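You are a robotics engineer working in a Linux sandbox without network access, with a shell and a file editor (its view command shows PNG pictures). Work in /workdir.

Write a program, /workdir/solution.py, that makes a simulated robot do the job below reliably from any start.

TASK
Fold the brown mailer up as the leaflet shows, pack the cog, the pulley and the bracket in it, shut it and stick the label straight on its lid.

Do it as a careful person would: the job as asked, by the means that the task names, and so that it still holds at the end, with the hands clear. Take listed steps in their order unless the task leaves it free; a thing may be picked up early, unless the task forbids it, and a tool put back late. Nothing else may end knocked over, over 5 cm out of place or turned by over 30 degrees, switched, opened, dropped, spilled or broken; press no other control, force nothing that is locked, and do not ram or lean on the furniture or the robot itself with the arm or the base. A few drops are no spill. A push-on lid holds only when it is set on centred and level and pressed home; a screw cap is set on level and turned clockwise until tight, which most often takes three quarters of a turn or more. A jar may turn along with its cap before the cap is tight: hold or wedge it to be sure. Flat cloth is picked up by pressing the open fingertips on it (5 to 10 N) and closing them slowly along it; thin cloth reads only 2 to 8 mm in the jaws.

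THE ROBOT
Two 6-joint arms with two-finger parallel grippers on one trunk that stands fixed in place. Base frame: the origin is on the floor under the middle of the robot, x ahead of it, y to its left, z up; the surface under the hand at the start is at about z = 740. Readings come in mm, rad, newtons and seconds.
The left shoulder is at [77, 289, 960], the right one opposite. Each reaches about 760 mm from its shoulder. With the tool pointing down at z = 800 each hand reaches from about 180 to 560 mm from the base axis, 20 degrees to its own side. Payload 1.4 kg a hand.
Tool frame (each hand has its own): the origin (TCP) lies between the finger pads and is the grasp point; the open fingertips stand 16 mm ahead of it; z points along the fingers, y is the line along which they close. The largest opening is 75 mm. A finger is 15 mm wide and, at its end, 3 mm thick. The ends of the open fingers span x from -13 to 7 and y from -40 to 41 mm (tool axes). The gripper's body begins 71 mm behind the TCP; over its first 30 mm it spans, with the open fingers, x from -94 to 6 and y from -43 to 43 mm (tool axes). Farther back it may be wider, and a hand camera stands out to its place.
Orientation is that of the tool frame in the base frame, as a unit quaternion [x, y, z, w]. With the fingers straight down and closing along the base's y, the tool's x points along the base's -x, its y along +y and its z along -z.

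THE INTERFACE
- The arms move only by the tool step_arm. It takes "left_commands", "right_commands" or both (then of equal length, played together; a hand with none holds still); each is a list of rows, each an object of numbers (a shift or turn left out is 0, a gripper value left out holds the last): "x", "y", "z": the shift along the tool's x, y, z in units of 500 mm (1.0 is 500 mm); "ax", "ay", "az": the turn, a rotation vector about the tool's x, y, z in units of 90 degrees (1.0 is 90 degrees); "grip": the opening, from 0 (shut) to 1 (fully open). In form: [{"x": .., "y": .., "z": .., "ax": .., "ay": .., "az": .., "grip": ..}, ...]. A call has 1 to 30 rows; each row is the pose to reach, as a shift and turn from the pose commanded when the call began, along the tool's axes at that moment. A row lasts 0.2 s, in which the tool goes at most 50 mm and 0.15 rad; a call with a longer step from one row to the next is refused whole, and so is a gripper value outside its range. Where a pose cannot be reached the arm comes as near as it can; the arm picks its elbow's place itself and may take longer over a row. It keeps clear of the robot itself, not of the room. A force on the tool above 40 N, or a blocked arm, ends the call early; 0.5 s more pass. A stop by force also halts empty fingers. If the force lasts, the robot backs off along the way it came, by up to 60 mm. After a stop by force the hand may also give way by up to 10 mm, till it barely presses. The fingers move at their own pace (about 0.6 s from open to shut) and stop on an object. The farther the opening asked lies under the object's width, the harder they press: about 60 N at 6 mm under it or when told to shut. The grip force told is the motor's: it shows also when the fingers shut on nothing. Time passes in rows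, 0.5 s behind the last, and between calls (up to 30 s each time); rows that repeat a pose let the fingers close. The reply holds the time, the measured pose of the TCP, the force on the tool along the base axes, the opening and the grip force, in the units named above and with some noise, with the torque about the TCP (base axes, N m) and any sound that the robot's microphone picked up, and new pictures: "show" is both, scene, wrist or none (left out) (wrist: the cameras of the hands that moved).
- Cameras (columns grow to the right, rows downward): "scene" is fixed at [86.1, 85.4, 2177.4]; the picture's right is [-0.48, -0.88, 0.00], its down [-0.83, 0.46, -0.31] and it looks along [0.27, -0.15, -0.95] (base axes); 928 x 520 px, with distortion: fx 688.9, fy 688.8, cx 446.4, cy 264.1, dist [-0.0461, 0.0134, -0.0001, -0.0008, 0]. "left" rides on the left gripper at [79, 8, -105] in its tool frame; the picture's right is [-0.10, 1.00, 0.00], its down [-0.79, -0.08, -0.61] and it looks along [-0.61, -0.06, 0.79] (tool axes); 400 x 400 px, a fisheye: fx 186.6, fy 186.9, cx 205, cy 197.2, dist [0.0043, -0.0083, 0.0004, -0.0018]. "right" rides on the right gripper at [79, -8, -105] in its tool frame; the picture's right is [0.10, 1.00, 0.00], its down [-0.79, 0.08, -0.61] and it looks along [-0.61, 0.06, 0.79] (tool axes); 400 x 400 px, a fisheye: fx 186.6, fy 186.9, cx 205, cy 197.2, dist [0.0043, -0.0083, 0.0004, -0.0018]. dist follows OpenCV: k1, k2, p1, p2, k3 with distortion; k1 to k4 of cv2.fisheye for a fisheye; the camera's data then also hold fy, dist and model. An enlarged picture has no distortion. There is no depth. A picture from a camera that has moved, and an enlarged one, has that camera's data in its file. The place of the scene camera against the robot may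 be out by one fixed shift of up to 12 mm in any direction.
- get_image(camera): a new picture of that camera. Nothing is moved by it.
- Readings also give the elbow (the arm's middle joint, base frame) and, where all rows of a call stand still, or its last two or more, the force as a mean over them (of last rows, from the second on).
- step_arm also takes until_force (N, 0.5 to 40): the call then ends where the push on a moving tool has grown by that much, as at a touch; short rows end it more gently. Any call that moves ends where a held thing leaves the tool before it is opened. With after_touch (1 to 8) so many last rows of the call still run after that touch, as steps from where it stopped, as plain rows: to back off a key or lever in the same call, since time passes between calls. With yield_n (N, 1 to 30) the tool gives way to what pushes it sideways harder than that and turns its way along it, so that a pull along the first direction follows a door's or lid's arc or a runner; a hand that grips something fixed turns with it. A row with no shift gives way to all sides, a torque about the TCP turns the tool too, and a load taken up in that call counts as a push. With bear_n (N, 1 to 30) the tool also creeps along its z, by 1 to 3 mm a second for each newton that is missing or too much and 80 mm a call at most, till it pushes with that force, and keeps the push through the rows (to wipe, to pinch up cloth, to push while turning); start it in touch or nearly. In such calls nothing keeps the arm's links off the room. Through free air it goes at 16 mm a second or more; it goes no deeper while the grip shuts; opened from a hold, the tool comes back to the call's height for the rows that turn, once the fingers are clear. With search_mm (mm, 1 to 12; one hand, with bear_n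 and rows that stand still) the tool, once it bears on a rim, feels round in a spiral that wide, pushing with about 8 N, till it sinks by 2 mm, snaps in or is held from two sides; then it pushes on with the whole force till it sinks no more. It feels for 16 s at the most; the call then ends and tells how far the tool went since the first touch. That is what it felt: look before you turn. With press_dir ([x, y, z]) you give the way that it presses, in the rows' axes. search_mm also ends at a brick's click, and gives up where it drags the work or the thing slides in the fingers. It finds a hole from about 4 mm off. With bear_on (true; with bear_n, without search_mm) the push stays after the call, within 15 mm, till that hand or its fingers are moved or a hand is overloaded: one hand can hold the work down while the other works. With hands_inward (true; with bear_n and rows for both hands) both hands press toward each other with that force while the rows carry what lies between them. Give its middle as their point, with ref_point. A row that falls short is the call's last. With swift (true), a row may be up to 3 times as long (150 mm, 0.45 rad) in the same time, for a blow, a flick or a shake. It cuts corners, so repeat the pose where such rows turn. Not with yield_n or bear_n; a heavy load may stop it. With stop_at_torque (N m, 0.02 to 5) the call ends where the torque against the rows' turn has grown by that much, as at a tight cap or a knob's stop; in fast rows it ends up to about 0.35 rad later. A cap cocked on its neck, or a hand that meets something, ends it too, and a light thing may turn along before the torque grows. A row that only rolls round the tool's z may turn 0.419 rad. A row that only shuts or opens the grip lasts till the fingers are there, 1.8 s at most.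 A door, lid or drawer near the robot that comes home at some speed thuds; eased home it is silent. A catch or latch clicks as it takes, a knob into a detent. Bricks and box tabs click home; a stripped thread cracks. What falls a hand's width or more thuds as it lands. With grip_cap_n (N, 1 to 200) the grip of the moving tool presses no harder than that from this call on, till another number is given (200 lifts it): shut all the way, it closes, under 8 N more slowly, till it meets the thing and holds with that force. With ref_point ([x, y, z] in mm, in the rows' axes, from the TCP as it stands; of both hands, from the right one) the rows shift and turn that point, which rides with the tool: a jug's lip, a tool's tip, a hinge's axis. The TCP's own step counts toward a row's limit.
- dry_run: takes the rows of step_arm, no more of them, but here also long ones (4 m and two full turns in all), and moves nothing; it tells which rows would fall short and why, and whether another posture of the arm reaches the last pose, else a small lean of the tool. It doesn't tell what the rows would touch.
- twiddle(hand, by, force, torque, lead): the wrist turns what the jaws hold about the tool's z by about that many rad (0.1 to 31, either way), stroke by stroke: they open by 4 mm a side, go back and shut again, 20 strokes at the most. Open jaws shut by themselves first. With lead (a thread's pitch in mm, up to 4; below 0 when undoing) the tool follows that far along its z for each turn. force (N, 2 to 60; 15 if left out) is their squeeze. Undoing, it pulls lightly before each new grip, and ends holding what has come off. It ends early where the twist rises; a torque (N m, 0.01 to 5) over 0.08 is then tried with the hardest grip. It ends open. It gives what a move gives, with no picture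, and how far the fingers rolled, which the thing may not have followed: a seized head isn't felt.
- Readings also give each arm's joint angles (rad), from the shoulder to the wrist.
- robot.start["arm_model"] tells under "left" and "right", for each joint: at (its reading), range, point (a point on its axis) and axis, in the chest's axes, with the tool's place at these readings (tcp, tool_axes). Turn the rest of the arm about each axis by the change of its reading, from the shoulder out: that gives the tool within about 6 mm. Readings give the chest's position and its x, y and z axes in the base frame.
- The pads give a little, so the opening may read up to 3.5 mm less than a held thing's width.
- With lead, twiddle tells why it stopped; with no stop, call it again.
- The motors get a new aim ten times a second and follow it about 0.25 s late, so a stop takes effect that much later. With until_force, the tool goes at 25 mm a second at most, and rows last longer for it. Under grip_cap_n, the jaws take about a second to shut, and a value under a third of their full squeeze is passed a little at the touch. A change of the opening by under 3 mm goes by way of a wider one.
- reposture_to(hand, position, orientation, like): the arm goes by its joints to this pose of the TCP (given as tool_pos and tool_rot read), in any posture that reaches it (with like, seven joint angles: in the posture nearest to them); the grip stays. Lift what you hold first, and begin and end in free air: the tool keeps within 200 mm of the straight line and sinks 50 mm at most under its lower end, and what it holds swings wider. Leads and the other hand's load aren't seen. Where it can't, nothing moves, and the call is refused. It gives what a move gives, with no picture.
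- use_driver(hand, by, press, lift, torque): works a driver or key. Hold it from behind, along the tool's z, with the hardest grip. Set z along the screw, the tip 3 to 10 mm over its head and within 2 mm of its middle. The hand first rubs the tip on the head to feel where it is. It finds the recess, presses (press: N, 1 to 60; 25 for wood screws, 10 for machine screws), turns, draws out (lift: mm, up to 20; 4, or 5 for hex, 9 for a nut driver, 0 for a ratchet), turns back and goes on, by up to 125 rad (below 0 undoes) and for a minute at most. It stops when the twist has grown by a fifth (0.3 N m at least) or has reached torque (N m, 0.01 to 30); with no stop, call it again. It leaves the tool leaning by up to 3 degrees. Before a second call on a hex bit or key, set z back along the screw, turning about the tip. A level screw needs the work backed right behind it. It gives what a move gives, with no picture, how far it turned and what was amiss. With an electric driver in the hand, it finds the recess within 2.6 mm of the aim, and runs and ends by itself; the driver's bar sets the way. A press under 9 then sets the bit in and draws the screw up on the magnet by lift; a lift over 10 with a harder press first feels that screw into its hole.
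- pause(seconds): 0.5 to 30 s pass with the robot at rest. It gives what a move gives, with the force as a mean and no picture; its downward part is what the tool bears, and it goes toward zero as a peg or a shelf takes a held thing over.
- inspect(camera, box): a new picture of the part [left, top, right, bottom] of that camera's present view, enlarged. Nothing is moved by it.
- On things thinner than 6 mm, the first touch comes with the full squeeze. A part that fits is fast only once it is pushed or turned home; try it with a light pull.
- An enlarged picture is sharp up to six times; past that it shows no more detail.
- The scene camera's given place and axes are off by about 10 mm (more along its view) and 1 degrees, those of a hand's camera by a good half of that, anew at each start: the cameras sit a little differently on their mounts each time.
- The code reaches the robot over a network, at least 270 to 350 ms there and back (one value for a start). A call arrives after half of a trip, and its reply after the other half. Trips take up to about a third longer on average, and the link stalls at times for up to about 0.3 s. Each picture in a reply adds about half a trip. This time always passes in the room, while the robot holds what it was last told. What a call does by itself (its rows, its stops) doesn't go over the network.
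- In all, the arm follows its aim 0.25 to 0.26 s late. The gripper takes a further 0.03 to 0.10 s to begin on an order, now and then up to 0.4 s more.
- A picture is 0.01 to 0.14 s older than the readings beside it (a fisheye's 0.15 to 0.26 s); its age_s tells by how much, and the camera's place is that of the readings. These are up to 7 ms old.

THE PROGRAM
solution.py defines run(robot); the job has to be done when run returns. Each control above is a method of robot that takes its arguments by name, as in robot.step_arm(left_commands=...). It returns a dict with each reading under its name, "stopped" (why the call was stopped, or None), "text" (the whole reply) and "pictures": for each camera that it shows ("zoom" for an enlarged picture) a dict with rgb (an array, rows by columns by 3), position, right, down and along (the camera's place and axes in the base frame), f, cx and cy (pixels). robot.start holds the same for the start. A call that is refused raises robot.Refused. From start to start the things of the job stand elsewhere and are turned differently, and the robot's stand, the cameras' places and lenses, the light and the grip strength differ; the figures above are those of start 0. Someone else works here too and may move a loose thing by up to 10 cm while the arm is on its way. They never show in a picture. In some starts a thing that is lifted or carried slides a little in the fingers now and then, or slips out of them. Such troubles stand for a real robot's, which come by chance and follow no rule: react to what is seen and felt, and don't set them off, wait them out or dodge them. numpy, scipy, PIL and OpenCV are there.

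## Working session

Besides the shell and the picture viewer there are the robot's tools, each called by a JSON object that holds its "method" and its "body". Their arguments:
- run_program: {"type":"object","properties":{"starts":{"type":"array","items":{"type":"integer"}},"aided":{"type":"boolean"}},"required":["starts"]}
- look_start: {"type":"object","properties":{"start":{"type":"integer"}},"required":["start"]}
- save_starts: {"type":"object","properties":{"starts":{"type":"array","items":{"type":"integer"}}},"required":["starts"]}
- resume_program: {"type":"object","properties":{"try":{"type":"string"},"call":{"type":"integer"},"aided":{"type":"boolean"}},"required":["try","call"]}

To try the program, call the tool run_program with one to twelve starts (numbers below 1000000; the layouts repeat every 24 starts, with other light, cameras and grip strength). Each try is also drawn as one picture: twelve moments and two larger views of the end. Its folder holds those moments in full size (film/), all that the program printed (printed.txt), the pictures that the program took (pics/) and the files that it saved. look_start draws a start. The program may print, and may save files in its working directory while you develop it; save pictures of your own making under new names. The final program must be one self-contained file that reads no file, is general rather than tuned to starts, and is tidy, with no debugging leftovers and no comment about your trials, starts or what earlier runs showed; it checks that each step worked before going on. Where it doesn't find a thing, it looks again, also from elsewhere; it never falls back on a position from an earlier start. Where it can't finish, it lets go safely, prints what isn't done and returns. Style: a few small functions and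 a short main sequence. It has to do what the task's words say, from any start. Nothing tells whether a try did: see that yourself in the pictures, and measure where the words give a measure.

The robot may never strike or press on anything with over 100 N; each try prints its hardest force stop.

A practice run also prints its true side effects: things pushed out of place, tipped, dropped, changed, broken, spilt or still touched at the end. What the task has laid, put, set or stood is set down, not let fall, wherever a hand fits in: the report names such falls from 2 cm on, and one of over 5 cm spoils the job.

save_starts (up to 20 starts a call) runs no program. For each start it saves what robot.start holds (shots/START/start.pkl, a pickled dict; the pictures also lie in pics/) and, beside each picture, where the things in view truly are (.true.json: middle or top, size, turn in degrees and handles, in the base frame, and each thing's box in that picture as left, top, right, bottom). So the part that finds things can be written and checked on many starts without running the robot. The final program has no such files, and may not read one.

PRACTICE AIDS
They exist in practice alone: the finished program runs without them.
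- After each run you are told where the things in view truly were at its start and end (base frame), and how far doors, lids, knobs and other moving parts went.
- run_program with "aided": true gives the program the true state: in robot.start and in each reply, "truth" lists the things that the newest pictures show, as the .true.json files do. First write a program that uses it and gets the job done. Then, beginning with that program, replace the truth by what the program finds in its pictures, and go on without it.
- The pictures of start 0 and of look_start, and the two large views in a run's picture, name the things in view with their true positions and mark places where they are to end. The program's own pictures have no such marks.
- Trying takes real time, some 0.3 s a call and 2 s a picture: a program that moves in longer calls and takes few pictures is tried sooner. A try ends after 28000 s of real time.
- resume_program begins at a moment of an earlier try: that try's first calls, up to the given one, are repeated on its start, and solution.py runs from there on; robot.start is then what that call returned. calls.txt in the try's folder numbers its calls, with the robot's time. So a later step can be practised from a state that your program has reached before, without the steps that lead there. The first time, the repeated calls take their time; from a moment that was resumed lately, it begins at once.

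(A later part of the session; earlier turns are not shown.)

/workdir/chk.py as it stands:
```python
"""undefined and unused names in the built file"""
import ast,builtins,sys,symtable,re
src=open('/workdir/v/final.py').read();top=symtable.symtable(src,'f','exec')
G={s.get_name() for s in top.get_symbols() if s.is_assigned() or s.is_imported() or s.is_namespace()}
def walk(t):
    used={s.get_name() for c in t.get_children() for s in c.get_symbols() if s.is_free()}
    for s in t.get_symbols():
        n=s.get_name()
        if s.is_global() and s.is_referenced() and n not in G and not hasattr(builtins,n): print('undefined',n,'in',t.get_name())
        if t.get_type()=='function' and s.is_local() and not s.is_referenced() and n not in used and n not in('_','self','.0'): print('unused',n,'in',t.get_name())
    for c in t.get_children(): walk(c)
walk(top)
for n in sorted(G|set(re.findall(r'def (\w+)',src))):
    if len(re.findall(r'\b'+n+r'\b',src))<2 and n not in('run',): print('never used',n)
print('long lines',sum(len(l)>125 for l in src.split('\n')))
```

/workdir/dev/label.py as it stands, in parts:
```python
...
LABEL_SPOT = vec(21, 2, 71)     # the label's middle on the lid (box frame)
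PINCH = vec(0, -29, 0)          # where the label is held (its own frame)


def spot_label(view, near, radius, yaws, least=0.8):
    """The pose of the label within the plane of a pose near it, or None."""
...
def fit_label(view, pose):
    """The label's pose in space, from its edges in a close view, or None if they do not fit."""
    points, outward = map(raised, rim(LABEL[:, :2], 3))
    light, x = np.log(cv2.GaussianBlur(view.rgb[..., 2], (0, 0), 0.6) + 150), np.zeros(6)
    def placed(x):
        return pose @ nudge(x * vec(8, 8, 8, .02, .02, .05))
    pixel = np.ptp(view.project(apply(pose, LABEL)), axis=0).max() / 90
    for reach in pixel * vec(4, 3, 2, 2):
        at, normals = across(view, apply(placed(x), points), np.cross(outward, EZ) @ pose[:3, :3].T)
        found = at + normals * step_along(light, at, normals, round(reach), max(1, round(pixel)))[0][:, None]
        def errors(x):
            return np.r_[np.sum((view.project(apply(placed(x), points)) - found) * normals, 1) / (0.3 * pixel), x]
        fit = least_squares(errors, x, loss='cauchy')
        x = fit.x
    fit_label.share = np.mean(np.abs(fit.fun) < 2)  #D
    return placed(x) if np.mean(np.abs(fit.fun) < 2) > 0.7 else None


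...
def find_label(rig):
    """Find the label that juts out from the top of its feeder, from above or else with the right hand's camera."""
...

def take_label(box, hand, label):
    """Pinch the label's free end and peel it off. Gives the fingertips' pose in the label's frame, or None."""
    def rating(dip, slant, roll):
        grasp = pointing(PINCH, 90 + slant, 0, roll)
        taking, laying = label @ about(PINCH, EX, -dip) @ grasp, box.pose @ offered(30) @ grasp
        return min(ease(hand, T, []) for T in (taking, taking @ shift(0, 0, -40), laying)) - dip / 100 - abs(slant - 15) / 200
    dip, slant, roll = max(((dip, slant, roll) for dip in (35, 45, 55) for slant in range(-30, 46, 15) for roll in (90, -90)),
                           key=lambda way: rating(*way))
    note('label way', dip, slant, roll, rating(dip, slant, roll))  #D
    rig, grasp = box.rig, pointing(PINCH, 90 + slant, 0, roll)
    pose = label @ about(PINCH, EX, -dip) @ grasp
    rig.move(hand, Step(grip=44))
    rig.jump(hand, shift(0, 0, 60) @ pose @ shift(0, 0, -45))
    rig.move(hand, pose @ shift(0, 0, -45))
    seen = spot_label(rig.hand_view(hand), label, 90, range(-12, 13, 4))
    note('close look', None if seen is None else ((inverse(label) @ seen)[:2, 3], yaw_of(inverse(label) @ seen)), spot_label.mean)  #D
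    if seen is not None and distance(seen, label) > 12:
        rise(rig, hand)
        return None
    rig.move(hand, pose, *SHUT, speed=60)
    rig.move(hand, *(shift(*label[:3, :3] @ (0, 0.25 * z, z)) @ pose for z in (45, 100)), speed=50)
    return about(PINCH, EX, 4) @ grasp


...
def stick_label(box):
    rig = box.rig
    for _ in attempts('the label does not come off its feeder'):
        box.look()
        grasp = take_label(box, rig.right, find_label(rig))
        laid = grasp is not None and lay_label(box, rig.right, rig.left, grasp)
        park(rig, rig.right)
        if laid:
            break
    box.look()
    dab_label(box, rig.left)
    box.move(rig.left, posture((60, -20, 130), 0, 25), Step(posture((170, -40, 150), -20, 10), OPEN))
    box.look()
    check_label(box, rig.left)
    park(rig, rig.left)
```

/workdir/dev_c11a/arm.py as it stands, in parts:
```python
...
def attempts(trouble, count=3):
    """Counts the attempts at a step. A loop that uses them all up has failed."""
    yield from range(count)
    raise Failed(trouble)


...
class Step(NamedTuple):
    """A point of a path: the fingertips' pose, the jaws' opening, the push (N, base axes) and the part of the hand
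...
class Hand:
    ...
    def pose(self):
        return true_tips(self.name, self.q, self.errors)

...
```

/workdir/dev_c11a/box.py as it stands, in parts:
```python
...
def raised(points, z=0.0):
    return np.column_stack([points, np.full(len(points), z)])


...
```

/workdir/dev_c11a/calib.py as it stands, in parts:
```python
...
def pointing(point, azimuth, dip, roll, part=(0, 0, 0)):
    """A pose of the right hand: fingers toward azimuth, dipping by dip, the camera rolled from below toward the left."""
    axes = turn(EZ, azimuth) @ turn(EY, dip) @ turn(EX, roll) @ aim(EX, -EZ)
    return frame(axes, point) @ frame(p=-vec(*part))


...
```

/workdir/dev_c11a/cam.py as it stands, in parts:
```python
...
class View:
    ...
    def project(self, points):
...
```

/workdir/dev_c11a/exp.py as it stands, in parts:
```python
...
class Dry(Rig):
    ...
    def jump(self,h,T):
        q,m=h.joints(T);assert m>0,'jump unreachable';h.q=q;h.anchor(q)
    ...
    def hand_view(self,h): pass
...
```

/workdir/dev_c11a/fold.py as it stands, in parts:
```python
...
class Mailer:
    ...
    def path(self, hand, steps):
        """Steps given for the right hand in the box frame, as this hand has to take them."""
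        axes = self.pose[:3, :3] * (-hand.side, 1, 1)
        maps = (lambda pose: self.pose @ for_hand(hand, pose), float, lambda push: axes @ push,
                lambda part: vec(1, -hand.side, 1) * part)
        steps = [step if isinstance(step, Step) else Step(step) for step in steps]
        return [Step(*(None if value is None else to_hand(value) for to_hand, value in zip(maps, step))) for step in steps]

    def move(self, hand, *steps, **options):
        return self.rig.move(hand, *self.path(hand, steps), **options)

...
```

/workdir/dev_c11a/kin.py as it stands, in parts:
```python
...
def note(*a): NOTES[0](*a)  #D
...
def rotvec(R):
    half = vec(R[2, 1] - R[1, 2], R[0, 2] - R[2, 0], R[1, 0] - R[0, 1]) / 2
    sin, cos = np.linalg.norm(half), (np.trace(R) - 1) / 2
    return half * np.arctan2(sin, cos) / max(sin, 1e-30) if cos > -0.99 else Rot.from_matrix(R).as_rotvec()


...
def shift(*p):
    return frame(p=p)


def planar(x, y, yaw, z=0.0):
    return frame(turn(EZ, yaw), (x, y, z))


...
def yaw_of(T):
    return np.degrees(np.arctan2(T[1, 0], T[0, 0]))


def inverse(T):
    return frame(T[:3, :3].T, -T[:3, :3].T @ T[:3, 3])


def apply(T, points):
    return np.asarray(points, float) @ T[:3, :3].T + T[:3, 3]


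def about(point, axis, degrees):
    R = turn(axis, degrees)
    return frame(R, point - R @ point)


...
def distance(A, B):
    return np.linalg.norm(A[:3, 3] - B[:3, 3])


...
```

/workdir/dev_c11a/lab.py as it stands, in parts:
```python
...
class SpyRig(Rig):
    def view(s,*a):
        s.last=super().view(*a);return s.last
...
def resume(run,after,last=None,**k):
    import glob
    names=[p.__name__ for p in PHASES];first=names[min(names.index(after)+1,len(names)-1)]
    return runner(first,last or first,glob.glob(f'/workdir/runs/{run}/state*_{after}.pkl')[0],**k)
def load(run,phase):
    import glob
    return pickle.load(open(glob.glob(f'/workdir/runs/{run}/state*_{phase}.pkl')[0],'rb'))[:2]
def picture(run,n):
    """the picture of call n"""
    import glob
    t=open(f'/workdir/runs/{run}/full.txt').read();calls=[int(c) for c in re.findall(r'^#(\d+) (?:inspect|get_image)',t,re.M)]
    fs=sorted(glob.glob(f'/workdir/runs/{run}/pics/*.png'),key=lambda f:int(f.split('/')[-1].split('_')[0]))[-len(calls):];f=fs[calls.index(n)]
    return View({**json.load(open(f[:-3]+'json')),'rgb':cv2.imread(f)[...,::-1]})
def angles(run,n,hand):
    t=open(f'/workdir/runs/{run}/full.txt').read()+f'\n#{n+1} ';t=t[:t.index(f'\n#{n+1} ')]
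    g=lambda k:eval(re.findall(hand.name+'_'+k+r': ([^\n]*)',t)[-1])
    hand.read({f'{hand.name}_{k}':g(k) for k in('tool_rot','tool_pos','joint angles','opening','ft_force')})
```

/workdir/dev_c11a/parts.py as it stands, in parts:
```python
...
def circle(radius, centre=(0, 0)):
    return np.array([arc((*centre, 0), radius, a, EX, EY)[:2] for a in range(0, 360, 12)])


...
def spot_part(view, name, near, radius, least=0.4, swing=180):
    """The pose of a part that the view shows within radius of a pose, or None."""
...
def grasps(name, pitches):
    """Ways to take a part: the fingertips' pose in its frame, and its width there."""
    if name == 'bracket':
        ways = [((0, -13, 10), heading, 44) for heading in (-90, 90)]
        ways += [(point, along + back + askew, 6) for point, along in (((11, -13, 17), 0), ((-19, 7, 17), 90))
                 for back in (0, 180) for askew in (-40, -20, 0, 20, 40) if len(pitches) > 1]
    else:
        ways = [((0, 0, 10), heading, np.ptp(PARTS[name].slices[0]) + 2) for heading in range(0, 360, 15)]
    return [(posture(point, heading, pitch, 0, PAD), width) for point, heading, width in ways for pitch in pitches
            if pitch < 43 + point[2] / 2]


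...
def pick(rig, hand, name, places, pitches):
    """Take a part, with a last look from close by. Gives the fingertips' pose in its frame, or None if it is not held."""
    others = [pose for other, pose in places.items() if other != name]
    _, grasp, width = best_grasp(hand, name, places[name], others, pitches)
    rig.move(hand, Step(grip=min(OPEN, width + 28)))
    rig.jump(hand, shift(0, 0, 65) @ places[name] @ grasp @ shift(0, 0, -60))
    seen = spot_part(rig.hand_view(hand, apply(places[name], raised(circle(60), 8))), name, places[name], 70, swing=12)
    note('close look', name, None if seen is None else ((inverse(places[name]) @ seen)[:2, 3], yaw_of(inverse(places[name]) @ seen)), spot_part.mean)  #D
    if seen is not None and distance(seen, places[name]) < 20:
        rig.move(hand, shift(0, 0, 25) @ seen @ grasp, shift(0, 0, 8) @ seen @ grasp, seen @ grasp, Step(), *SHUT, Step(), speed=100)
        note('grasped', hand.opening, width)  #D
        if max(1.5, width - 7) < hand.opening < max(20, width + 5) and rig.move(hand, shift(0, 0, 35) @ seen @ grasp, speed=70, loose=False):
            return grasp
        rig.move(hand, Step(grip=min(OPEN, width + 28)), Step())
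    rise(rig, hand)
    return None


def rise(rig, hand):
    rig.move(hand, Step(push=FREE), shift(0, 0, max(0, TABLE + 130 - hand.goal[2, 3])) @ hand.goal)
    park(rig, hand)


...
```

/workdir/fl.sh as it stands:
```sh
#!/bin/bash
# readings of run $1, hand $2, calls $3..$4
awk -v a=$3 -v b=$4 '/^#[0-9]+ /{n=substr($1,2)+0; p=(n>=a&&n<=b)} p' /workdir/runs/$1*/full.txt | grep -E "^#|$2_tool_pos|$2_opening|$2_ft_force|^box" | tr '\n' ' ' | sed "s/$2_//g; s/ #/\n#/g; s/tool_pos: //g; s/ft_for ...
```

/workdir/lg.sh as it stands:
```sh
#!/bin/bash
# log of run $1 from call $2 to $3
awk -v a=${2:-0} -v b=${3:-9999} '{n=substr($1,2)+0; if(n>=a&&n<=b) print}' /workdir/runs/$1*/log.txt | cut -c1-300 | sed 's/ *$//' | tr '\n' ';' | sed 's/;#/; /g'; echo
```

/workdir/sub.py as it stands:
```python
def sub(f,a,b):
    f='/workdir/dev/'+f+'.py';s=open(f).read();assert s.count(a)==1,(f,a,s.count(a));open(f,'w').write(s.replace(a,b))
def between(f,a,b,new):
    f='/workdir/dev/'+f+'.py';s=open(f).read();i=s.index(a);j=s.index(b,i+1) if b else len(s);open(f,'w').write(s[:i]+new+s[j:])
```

```bash
cd /workdir; for r in 094_start63 091_start60 094_start67; do n=$(grep "close look ((" runs/$r/log.txt | tail -1 | sed 's/#\([0-9]*\).*/\1/'); ./fl.sh $r right $((n-2)) $((n+3)) 75; echo; done; grep -A3 "^#515" runs/094_start71/full.txt | cut -c1-600; python - <<'E'
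import sys; sys.path.insert(0,'/workdir/dev')
from lab import *
ims=[np.uint8(picture(r,n).rgb)[70:210,120:260,::-1] for r,n in (('094_start66',490),('094_start71',514),('094_start52',501))]
cv2.imwrite('v/m.png',np.uint8(255*(np.hstack([cv2.resize(i,(480,480),interpolation=cv2.INTER_CUBIC) for i in ims])/255)**0.6))
E
```

```text
#519 pause {'seconds': 0.5} [457.4, -363.2, 856.3] F [0.4, 0.3, 0.6] o 44.5
#520 pause {'seconds': 0.5} [457.4, -363.1, 856.3] F [-0.5, -0.7, -0.7] o 4
#521 get_image {'camera': 'right'} box[426, 62, 741] -91 t0 back=91 lid=92 
#522 {10} [499.2, -349.9, 842.6] F [-3.7, 0.0, 2.1] o 0.1 box[426, 62, 741]
#523 {11} [520.3, -351.5, 936.0] F [-0.6, 0.4, -1.7] o 0.1 box[426, 62, 741
#524 {15} [384.7, 44.5, 888.6] F [-0.4, -2.9, -0.3] o 0.1 box[426, 62, 741]

#491 {3} [575.0, -272.1, 850.4] F [0.4, 0.3, 2.0] o 44.0 box[439, 18, 741] 
#492 pause {'seconds': 0.5} [574.9, -272.0, 850.5] F [0.2, 0.3, 1.4] o 44.0
#493 get_image {'camera': 'right'} box[439, 18, 741] -91 t0 back=91 lid=92 
#494 {10} [618.7, -253.2, 844.6] F [0.4, 0.2, 1.1] o 0.0 box[439, 18, 741] 
#495 {11} [634.1, -252.4, 926.2] F [-0.9, -0.1, -0.9] o 0.0 box[439, 18, 74
#496 {14} [405.7, -1.9, 880.5] F [-0.4, -1.5, 0.8] o 0.0 box[439, 18, 741] 

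#522 {3} [352.4, -367.7, 856.2] F [1.6, -0.6, 0.6] o 43.9 box[407, 52, 741]
#523 pause {'seconds': 0.5} [352.1, -368.2, 855.5] F [0.3, -0.2, 0.7] o 43.
#524 get_image {'camera': 'right'} box[407, 52, 741] -92 t0 front=87 lid=92
#525 {10} [388.1, -367.0, 829.4] F [-3.3, 0.3, 5.8] o 1.5 box[407, 52, 741]
#526 {11} [394.5, -364.2, 881.7] F [1.5, 0.3, -0.2] o 0.9 box[407, 52, 741]
#527 {'left_commands': 1, 1} [398.9, -362.4, 902.7] F [-0.7, 0.1, -0.9] o 0

#515 step_arm {'right_commands': 10}
time: 1008.9
left_tool_pos: [194.4, 553.7, 1001.9]
left_tool_rot: [0.021, 0.999, -0.015, -0.019]
```

View /workdir/v/m.png

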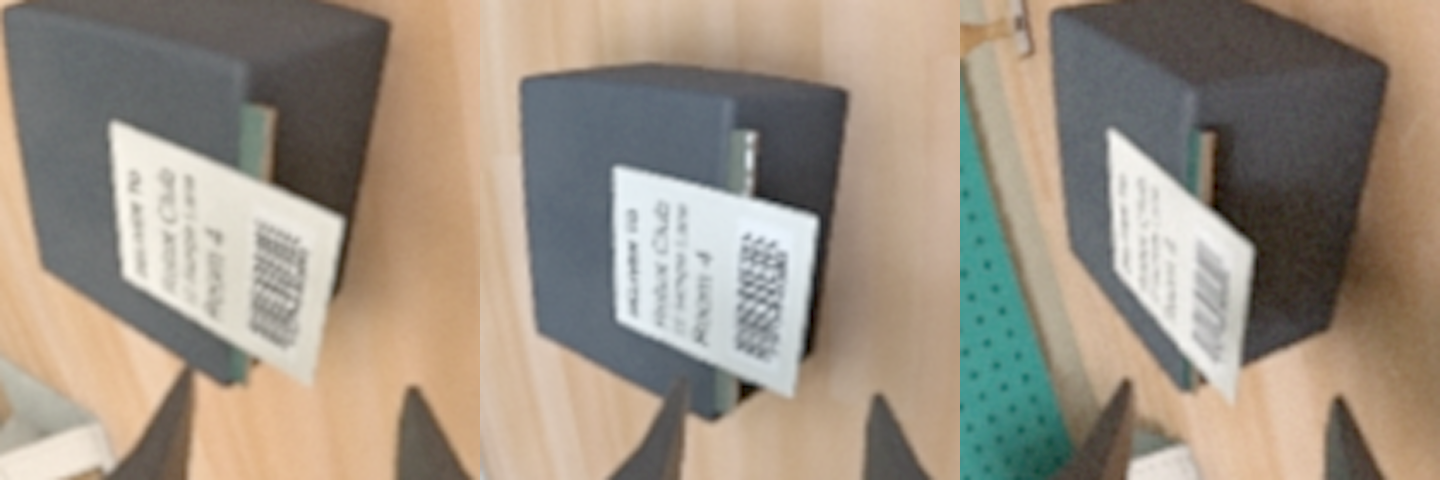

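```bash
cd /workdir; cat > t63.py <<'E'
import sys; sys.path.insert(0,'/workdir/dev')
from lab import *
for run,n,way,k,pts in (('094_start66',490,(55,15,-90),0,[(270,110),(245,103),(245,68),(385,25)]),('094_start71',514,(55,0,-90),1,[(752,133),(733,130),(728,100),(845,95)]),('094_start52',501,(35,15,-90),2,[(1208,133),(1195,128),(1193,97),(1385,70)])):
    box,_=load(run,'shut_lid');h=box.rig.right;v=picture(run,n);angles(run,n,h);v.pose=h.camera;dip,slant,roll=way
    label=h.pose@shift(0,0,45)@inverse(about(PINCH,EX,-dip)@pointing(PINCH,90+slant,0,roll));label=planar(*label[:2,3],yaw_of(label),815)
    f=fit_label(v,spot_label(v,label,90,range(-12,13,4)));print(np.round(np.degrees(rotvec((inverse(label)@f)[:3,:3])),1))
    for (u,w),z in zip(pts,(-.5,-.5,-1,-75)):
        px=(vec(u-480*k,w)+.5)/480*140-.5+(120,70)
        print(run,np.round(least_squares(lambda p:v.project(apply(f,vec(*p,z)))-px,[0,0]).x,1))
E
python t63.py; cat dev/shape.py | head -30; grep -h '"label feeder"' -A12 shots/0/pics/*scene.true.json 2>/dev/null | tr -d ' \n' | cut -c1-400
```

```text
[0.7 0.8 0.2]
094_start66 [ 49.3 -16.1]
094_start66 [48.8 -8.8]
094_start66 [57.5 -7.7]
094_start66 [55.6 -4.1]
[0.8 0.2 1.3]
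094_start71 [ 48.8 -15.5]
094_start71 [48.6 -8.9]
094_start71 [57.1 -5.9]
094_start71 [55.4 -4.2]
[1.1 0.5 0.8]
094_start52 [ 50.3 -16.8]
094_start52 [ 49.2 -10.9]
094_start52 [56.8 -8.4]
094_start52 [54.4 -2.5]
from dbg import *
from scipy.spatial import ConvexHull, cKDTree
def boxpts(x,y,z): return np.array([(a,b,c) for a in x for b in y for c in z],float)
def cyl(a,b,r,n=12):
    a,b=vec(*a),vec(*b);M=aim(b-a,(.3,.5,.81))
    ring=np.array([M@(r*np.cos(t),r*np.sin(t),0) for t in np.arange(n)*2*np.pi/n]);return np.vstack([a+ring,b+ring])
SEC=[(0,-6,2.8),(-20,-22,7.5),(-50,-48,19),(-63,-92,26),(-75,-92,26)]
def links(hand,q):
    s=SIDE[hand];y=300*s
    joints = (((60, y, 919), -s * EZ), ((80, y, 960), EY), ((80, y, 1224), EY),((325, y, 1284), EY), ((325, y, 1210), s * EX), ((325, y, 1175), s * EZ))
    T=np.eye(4);o=[]
    for (p,a),an in zip(joints,np.degrees(q-Q_REST)):
        T=T@about(vec(*p),a,an);o.append(T@frame(p=(0,y,0)))
    return o
class Cv:
    def __init__(s,pts,step=8):
        h=ConvexHull(pts);s.v=pts;s.tri=h.simplices;s.n=h.equations[:,:3];s.eq=np.unique(h.equations.round(5),axis=0)
        P=[]
        for t in pts[h.simplices]:
            n=int(max(np.linalg.norm(t-np.roll(t,1,0),axis=1))/step)+1
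            P+=[(i*t[0]+j*t[1]+(n-i-j)*t[2])/n for i in range(n+1) for j in range(n+1-i)]
        P=np.array(P);_,i=np.unique(np.round(P/(step*.7)),axis=0,return_index=True);s.p=np.vstack([P[i],pts])
FING={sg:[Cv(np.vstack([boxpts((a[1],6),(0,sg*a[2]),(a[0],)),boxpts((b[1],6),(0,sg*b[2]),(b[0],))]),4 if a[0]==0 else 7) for a,b in zip(SEC,SEC[1:])] for sg in (-1,1)}
TOOL={'body':Cv(boxpts((-94,6),(-45,45),(-95,-75))),'motor':Cv(cyl((-44,0,-95),(-44,0,-212),29))}
CAM={h:{'cam':Cv(boxpts((73,97),(8*SIDE[h]-11,8*SIDE[h]+11),(-140,-116))),'stalk':Cv(cyl((-15,0,-130),(80,8*SIDE[h],-130),5,4))} for h in HANDS}
ARM={'j5':(3,Cv(cyl((345,0,1210),(400,0,1210),30))),'l4':(3,Cv(np.vstack([cyl((325,-32,1284),(325,32,1284),30),boxpts((365,390),(-25,25),(1235,))]))),
     'fore':(2,Cv(np.vstack([cyl((120,0,1284),(300,0,1284),28)]),14)),'elbow':(2,Cv(np.vstack([cyl((80,-45,1224),(80,45,1224),35),cyl((125,-35,1280),(125,35,1280),30)]),14)),'upper':(1,Cv(cyl((80,0,960),(80,0,1224),35),20))}
def parts(hand,q,grip,T=None):
    Ls=links(hand,q);T0=chain(hand,q)[2];T=T0 if T is None else T;C=T@inverse(T0)
    o=[(f'f{"+" if sg>0 else "-"}{i}',c,T@frame(p=(0,sg*grip/2,0))) for sg in FING for i,c in enumerate(FING[sg])]
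```

```bash
cd /workdir; python - <<'E'
from sub import *
sub('label',"PINCH = vec(0, -29, 0)          # where the label is held (its own frame)\n","PINCH = vec(0, -28, 0)          # where the label is held (its own frame)\nLIP = vec(0, -13, 0)            # where it bends up from the feeder\n")
between('label',"    seen = spot_label(rig.hand_view(hand), label","    rig.move(hand, *(shift(*label[:3",'''    view = rig.hand_view(hand, apply(label, raised(circle(75))))
    seen = spot_label(view, label, 90, range(-12, 13, 4))
    seen = None if seen is None else fit_label(view, seen)
    note('close look', None if seen is None else ((inverse(label) @ seen)[:3, 3], yaw_of(inverse(label) @ seen), fit_label.share), spot_label.mean)  #D
    if seen is None or distance(seen, label) > 20:
        rise(rig, hand)
        return None
    label = planar(*seen[:2, 3], yaw_of(seen), seen[2, 3])
    pose = label @ about(LIP, EX, -dip) @ grasp
    rig.move(hand, label @ about(PINCH, EX, -dip) @ grasp, Step(), Step(pose, 14), Step(grip=4), *SHUT, speed=40)
''')
sub('label',"(45, 100)), speed=50)","(45, 100)), speed=40)")
sub('label',"    fit_label.share = np.mean(np.abs(fit.fun) < 2)  #D\n    return placed(x) if np.mean(np.abs(fit.fun) < 2) > 0.7 else None","    fit_label.share = np.mean(np.abs(fit.fun) < 2)  #D\n    return placed(x) if np.mean(np.abs(fit.fun) < 2) > 0.7 else pose")
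sub('label','''"""The label's pose in space, from its edges in a close view, or None if they do not fit."""''','''"""Refine the label's pose, its height too, by its edges in a close view."""''')
sub('label',"def take_label(box, hand, label):","def take_label(box, hand, label, wary):")
sub('label','''    seen = None if seen is None else fit_label(view, seen)
''','''    seen = fit_label(view, seen) if seen is not None else None if wary else label
''')
sub('label',"    for _ in attempts('the label does not come off its feeder'):","    for attempt in attempts('the label does not come off its feeder', 4):")
sub('label',"find_label(rig))\n","find_label(rig), attempt < 2)\n")
sub('label',"yaw_of(inverse(label) @ seen), fit_label.share)","yaw_of(inverse(label) @ seen), getattr(fit_label, 'share', 0))")
sub('parts',"(((11, -13, 17), 0), ((-19, 7, 17), 90))","(((9, -13, 13), 0), ((-19, 4, 13), 90))")
sub('parts',"if pitch < 43 + point[2] / 2]","if pitch < 39 + point[2]]")
between('parts',"    rig.move(hand, Step(grip=min(OPEN, width + 28)))\n","def rise",'''    opening, hover = min(OPEN, width + 28), shift(0, 0, 65) @ places[name] @ grasp @ shift(0, 0, -60)
    rig.move(hand, Step(grip=opening))
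    rig.jump(hand, hover)
    for depth in (0, 5, 10):
        seen = spot_part(rig.hand_view(hand, apply(places[name], raised(circle(60), 8))), name, places[name], 70, swing=12)
        note('close look', name, None if seen is None else ((inverse(places[name]) @ seen)[:2, 3], yaw_of(inverse(places[name]) @ seen)), spot_part.mean)  #D
        if seen is None or distance(seen, places[name]) > 20:
            break
        pose = shift(0, 0, -depth / 2) @ seen @ grasp @ shift(0, 0, depth / 2)
        rig.move(hand, shift(0, 0, 25) @ pose, shift(0, 0, 8) @ pose, pose, Step(), *SHUT, Step(), speed=100)
        note('grasped', hand.opening, width)  #D
        if max(1.5, width - 7) < hand.opening < max(20, width + 5) and rig.move(hand, shift(0, 0, 35 + depth) @ pose, speed=70, loose=False):
            return grasp
        rig.move(hand, Step(grip=opening), Step(), shift(0, 0, 35) @ pose, hover)
    rise(rig, hand)
    return None


''')
E
cat > solution.py <<'E'
import sys; sys.path.insert(0,'/workdir/dev')
from lab import *
run=resume('094_start66','shut_lid')
E
python -c "import solution"; ls runs/094_start66/state*shut* runs/094_start71/state*shut* runs/094_start58/state*
```

```text
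runs/094_start58/state53_survey.pkl
runs/094_start66/state482_shut_lid.pkl
runs/094_start71/state506_shut_lid.pkl
```

{"method": "resume_program", "body": {"try": "094_start66", "call": 482, "aided": true}}

```text
start 66: the program ran to its end; ended at 1034 s after 44 calls; force stops 0; side effects: none; picture: runs/096_start66/film.png
truly, at the start (base frame, mm): brown mailer middle [351.0, -30.0, 741.0], turned -117.0 degrees; cog middle [558.0, 113.0, 748.0], turned 124.0 degrees; brown mailer inside top [355.0, -31.0, 743.0], turned -117.0 degrees; pulley middle [380.0, 403.0, 748.0], turned -40.0 degrees; bracket middle [302.0, 190.0, 748.0], turned 40.0 degrees; label middle [412.0, -425.0, 815.0], turned -112.0 degrees; brown mailer left front ear middle [327.0, 109.0, 741.0], turned to -0.0 degrees (shut 90.0, open 0.0); brown mailer right outer wall middle [294.0, -143.0, 741.0], turned to -0.0 degrees (shut 90.0, open 0.0); brown mailer right wall top middle [277.0, -177.0, 741.0], turned to -0.0 degrees (shut 90.0, open 0.0); brown mailer right back ear middle [376.0, -168.0, 741.0], turned to 0.0 degrees (shut 90.0, open 0.0); brown mailer right front ear middle [226.0, -92.0, 741.0], turned to -0.0 degrees (shut 90.0, open 0.0); brown mailer right inner wall middle [261.0, -209.0, 741.0], turned to -0.0 degrees (shut 90.0, open 0.0); brown mailer left outer wall middle [409.0, 84.0, 741.0], turned to -0.0 degrees (shut 90.0, open 0.0); brown mailer left wall top middle [426.0, 118.0, 741.0], turned to -0.0 degrees (shut 90.0, open 0.0); brown mailer front wall middle [275.0, 9.0, 741.0], turned to 0.0 degrees (shut 90.0, open 0.0); brown mailer back wall middle [428.0, -68.0, 741.0], turned to -0.0 degrees (shut 90.0, open 0.0)
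truly, at the end (base frame, mm): brown mailer middle [408.0, 28.0, 741.0], turned -88.0 degrees; cog middle [420.0, -28.0, 751.0], turned 127.0 degrees; brown mailer inside top [412.0, 28.0, 743.0], turned -88.0 degrees; pulley middle [424.0, 27.0, 751.0], turned -59.0 degrees; bracket middle [402.0, 81.0, 751.0], turned 103.0 degrees; label middle [410.0, 8.0, 809.0], turned -88.0 degrees; label feeder middle [452.0, -441.0, 777.0], turned -112.0 degrees
truly, parts that move: brown mailer left front ear turns from 90 (shut) to 0 (open) degrees: -0 at the start, -30.1 to 172 on the way, 89.4 at the end; brown mailer right outer wall turns from 90 (shut) to 0 (open) degrees: -0 at the start, -0.1 to 90 on the way, 89.6 at the end; brown mailer right wall top turns from 90 (shut) to 0 (open) degrees: -0 at the start, -0 to 91 on the way, 87.3 at the end; brown mailer right back ear turns from 90 (shut) to 0 (open) degrees: 0 at the start, -18.7 to 147.9 on the way, 89.5 at the end; brown mailer right front ear turns from 90 (shut) to 0 (open) degrees: -0 at the start, -30.1 to 172 on the way, 89.4 at the end; brown mailer right inner wall turns from 90 (shut) to 0 (open) degrees: -0 at the start, -0 to 121.6 on the way, 92.1 at the end; brown mailer left outer wall turns from 90 (shut) to 0 (open) degrees: -0 at the start, -0.7 to 90.2 on the way, 89.6 at the end; brown mailer left wall top turns from 90 (shut) to 0 (open) degrees: -0 at the start, -0 to 94.9 on the way, 90.1 at the end
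```

```bash
cd /workdir; ./lg.sh 096; ./fl.sh 096 right 489 493 75; cat build.py; python build.py; python chk.py; awk 'length>125' v/final.py
```

```text
#483 stick_label; 485 found label (-4.6 2.1 -0.2) 0.99; 485 label way 55 15 -90 0.45; 490 close look ((2.2 1.4 0.8) 0.2 1) 0.99; 495 in hand ((-0.8 -1.6) -0.5) 0.92; 496 lay_label; 507 stick_label; 524 stick_label LI=89; 525 on lid ((-0.8 -2.4) 0.5) 0.96; 526 == stick_label;
#489 pause {'seconds': 0.5} [345.3, -419.2, 869.0] F [0.5, -0.1, 0.4] o 43.
#491 {16} [379.8, -421.1, 849.0] F [-1.2, 0.6, -0.5] o 0.1 box[408, 28, 741
#492 {14} [401.7, -430.1, 948.1] F [-0.2, 0.4, -1.4] o 0.1 box[408, 28, 741
#493 {16} [373.4, 7.2, 884.8] F [-1.2, -1.6, 0.6] o 0.1 box[408, 28, 741] -
import re,sys
HEAD='''"""Fold the mailer, pack the cog, the bracket and the pulley, shut the lid and stick the label on."""
import re
from typing import NamedTuple

import cv2
import numpy as np
from scipy.optimize import least_squares
from scipy.spatial.transform import Rotation as Rot
'''
out=[]
for f in 'kin box cam arm calib fold parts table steps shut label main'.split():
    L=[l for l in open(f'/workdir/dev/{f}.py').read().split('\n') if not (l.endswith('#D') or re.match(r'(from|import) ',l) or re.match(r'\s*box\.(peek|expect)\(',l))]
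    out.append('\n'.join(L).strip('\n'))
s=HEAD+'\n'+'\n\n\n'.join(out)+'\n'
open(sys.argv[1] if len(sys.argv)>1 else '/workdir/v/final.py','w').write(s);print(len(s.split('\n')),'lines')
1941 lines
unused margin in surroundings
unused corners in surroundings
unused pose in cover
unused pose in outline_in
unused frames in outline_in
unused centres in gravity_torques
unused weights in gravity_torques
unused speed in move_both
unused plan in move_both
unused why in reposture
unused names in visible_edges
unused creases in visible_edges
unused sharp in visible_edges
unused blur in climb
unused maps in path
unused radius in circle
unused centre in circle
unused outline in prism
unused overview in find_parts
unused pitches in grasps
unused table in put_aside
unused laid in put_aside
unused swing in put_aside
unused only in make_ready
unused pose in lay_in
unused hand in spot
unused give in fold_wing
long lines 30
    shown = [across(view, apply(frames[i], points), np.cross(EZ, outward) @ frames[i][:3, :3].T) for i, points, outward in rims]
            n = int(max(max(length, 80 * angle) / (0.2 * speed), angle / 0.1, abs(to.grip - now.grip) / min(25, 0.2 * speed))) + 1
                if self.move_both({**holding, **{hand: [hand.step(plan[first - 1])] for hand, plan in plans.items()}}, loose=False):
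              posture((-20, 0, 110), -82, 12, -43), posture((50, -40, 100), 0, 30, 10), pointing((110, 55, 110), 165, 50, 100),
            return pose @ planar(*x[:3] * (6, 6, 3)), {name: folds[name] + d * (10 if name in bent else 4) for name, d in zip(folds, x[3:])}
        fits = [Tracker(self.rig.hand_view(hand, near) if hand else self.rig.scene_view(near)).find(self.pose, self.folds, bent)]
            rough = chart.match(chart.of(card_map(view, self.pose)), faces_of(self.folds), self.pose, range(-48, 49, 3), 0.0002)[0]
                fits.append(Tracker(self.rig.hand_view(other, surroundings(pose, self.folds, 40))).find(pose, self.folds, bent))
        return ease(hand, T, others) + 0.1 * (np.cross(EZ, T[:3, 1]) @ homeward - 1) - 0.1 * abs(T[2, 2] + 0.8) - askew, grasp, width
        if max(1.5, width - 7) < hand.opening < max(20, width + 5) and rig.move(hand, shift(0, 0, 35 + depth) @ pose, speed=70, loose=False):
    way = [shift(*t * (last[:3, 3] - first[:3, 3]) + 35 * EZ) @ first @ planar(0, 0, t * swing) @ grasp for t in (0.33, 0.67, 1)]
    return cv2.distanceTransform(np.uint8(mask == 0), cv2.DIST_L2, 5) - cv2.distanceTransform(np.uint8(mask > 0), cv2.DIST_L2, 5)
        wood = cv2.morphologyEx(np.uint8((card < 0) & (light > 0.68 * np.median(light[card < 0]))), cv2.MORPH_OPEN, np.ones((3, 3)))
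        self.front, self.left = x[0, wood.sum(0) > 0.35 * wood.sum(0).max()].min(), y[wood.sum(1) > 0.3 * wood.sum(1).max(), 0].max()
        busy = cv2.morphologyEx(busy, cv2.MORPH_CLOSE, np.ones((9, 9))) + chart.cover([raised(FEEDER, TABLE - label[2, 3])], label)
        return Step(frame(aim((0.25, -0.3 * hand.side, -1), (-1, hand.side, 0)), at), 0.0, press * (0.55 * unit(ahead - at) - EZ))
    box.move(hand, *(edge(a, 69.5, -arc(FREE, 9 * min(1, (75 - a) / 40), max(0, a - 10), EX)) for a in sweep(5, 55)), speed=60)
    for grasp, first, top, rest, then in ((handle(-20, 38), 0, 60, 30, handle(-20, 80)), (handle(-20, 80), 30, 88, 46, handle(0, 20))):
        against_handle(box, [behind(a, np.interp(a, (50, 85, 133, 146, 152), (0, 220, 220, 550, 750))) for a in sweep(a0, a1)], speed=100)
    box.move(hand, Step(shift(140, -130, 60) @ behind_lid(55).pose, 0), shift(110, 0, 0) @ behind_lid(55).pose, behind_lid(57))
        pose = swung(lid, a) @ about(spot, EX, min(0, 76 - a - lid)) @ pointing(spot, 180, 22, 0, (6, -(opening or 2) / 2, 0))
        way = [arc((0, -np.interp(a, (-20, 20, 70, 120), (0, give, give, give / 3)), 0), 46, a, EX, -EY) for a in sweep(-20, 120)]
    swing = [way for way in ((20, 30, 41, 12, 2, 1.5), (45, 32, 39, 28, 1, 2.5), (66, 34, 38, 40, 0, 3), (76, 34, 38, 28, 0, 3.3)) if way[0] > a]
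    box.move(hand, astride(45, 30, 50, 28), astride(-15, 25, 50, 0), astride(0, 20, OPEN, 0, slack=6), astride(0, -60, OPEN, 0, slack=6), speed=80)
    score = np.where(cv2.morphologyEx(pale, cv2.MORPH_CLOSE, np.ones((9, 9))) > 0.5, 1, -chart.of(0.3 + 0.7 * (view.rgb[..., 0] > 75)))
    inner, outer = (cv2.blur(image, (size, size), borderType=cv2.BORDER_CONSTANT) for image, size in ((0.5 * dark - wood, 27), (wood, 61)))
        return min(ease(hand, T, []) for T in (taking, taking @ shift(0, 0, -40), laying)) - dip / 100 - abs(slant - 15) / 200
    dip, slant, roll = max(((dip, slant, roll) for dip in (35, 45, 55) for slant in range(-30, 46, 15) for roll in (90, -90)),
    box.move(hand, held(13, 0, 20), Step(grip=10), Step(), *(shift(*p) @ held(13, 0, 20) for p in ((5, -12, 3), (20, -40, 8))), speed=35)
                rig.move(hand, shift(0, 0, min(0, TABLE + 8 - hand.goal[2, 3])) @ hand.goal, speed=40, loose=False, until_force=6)
```

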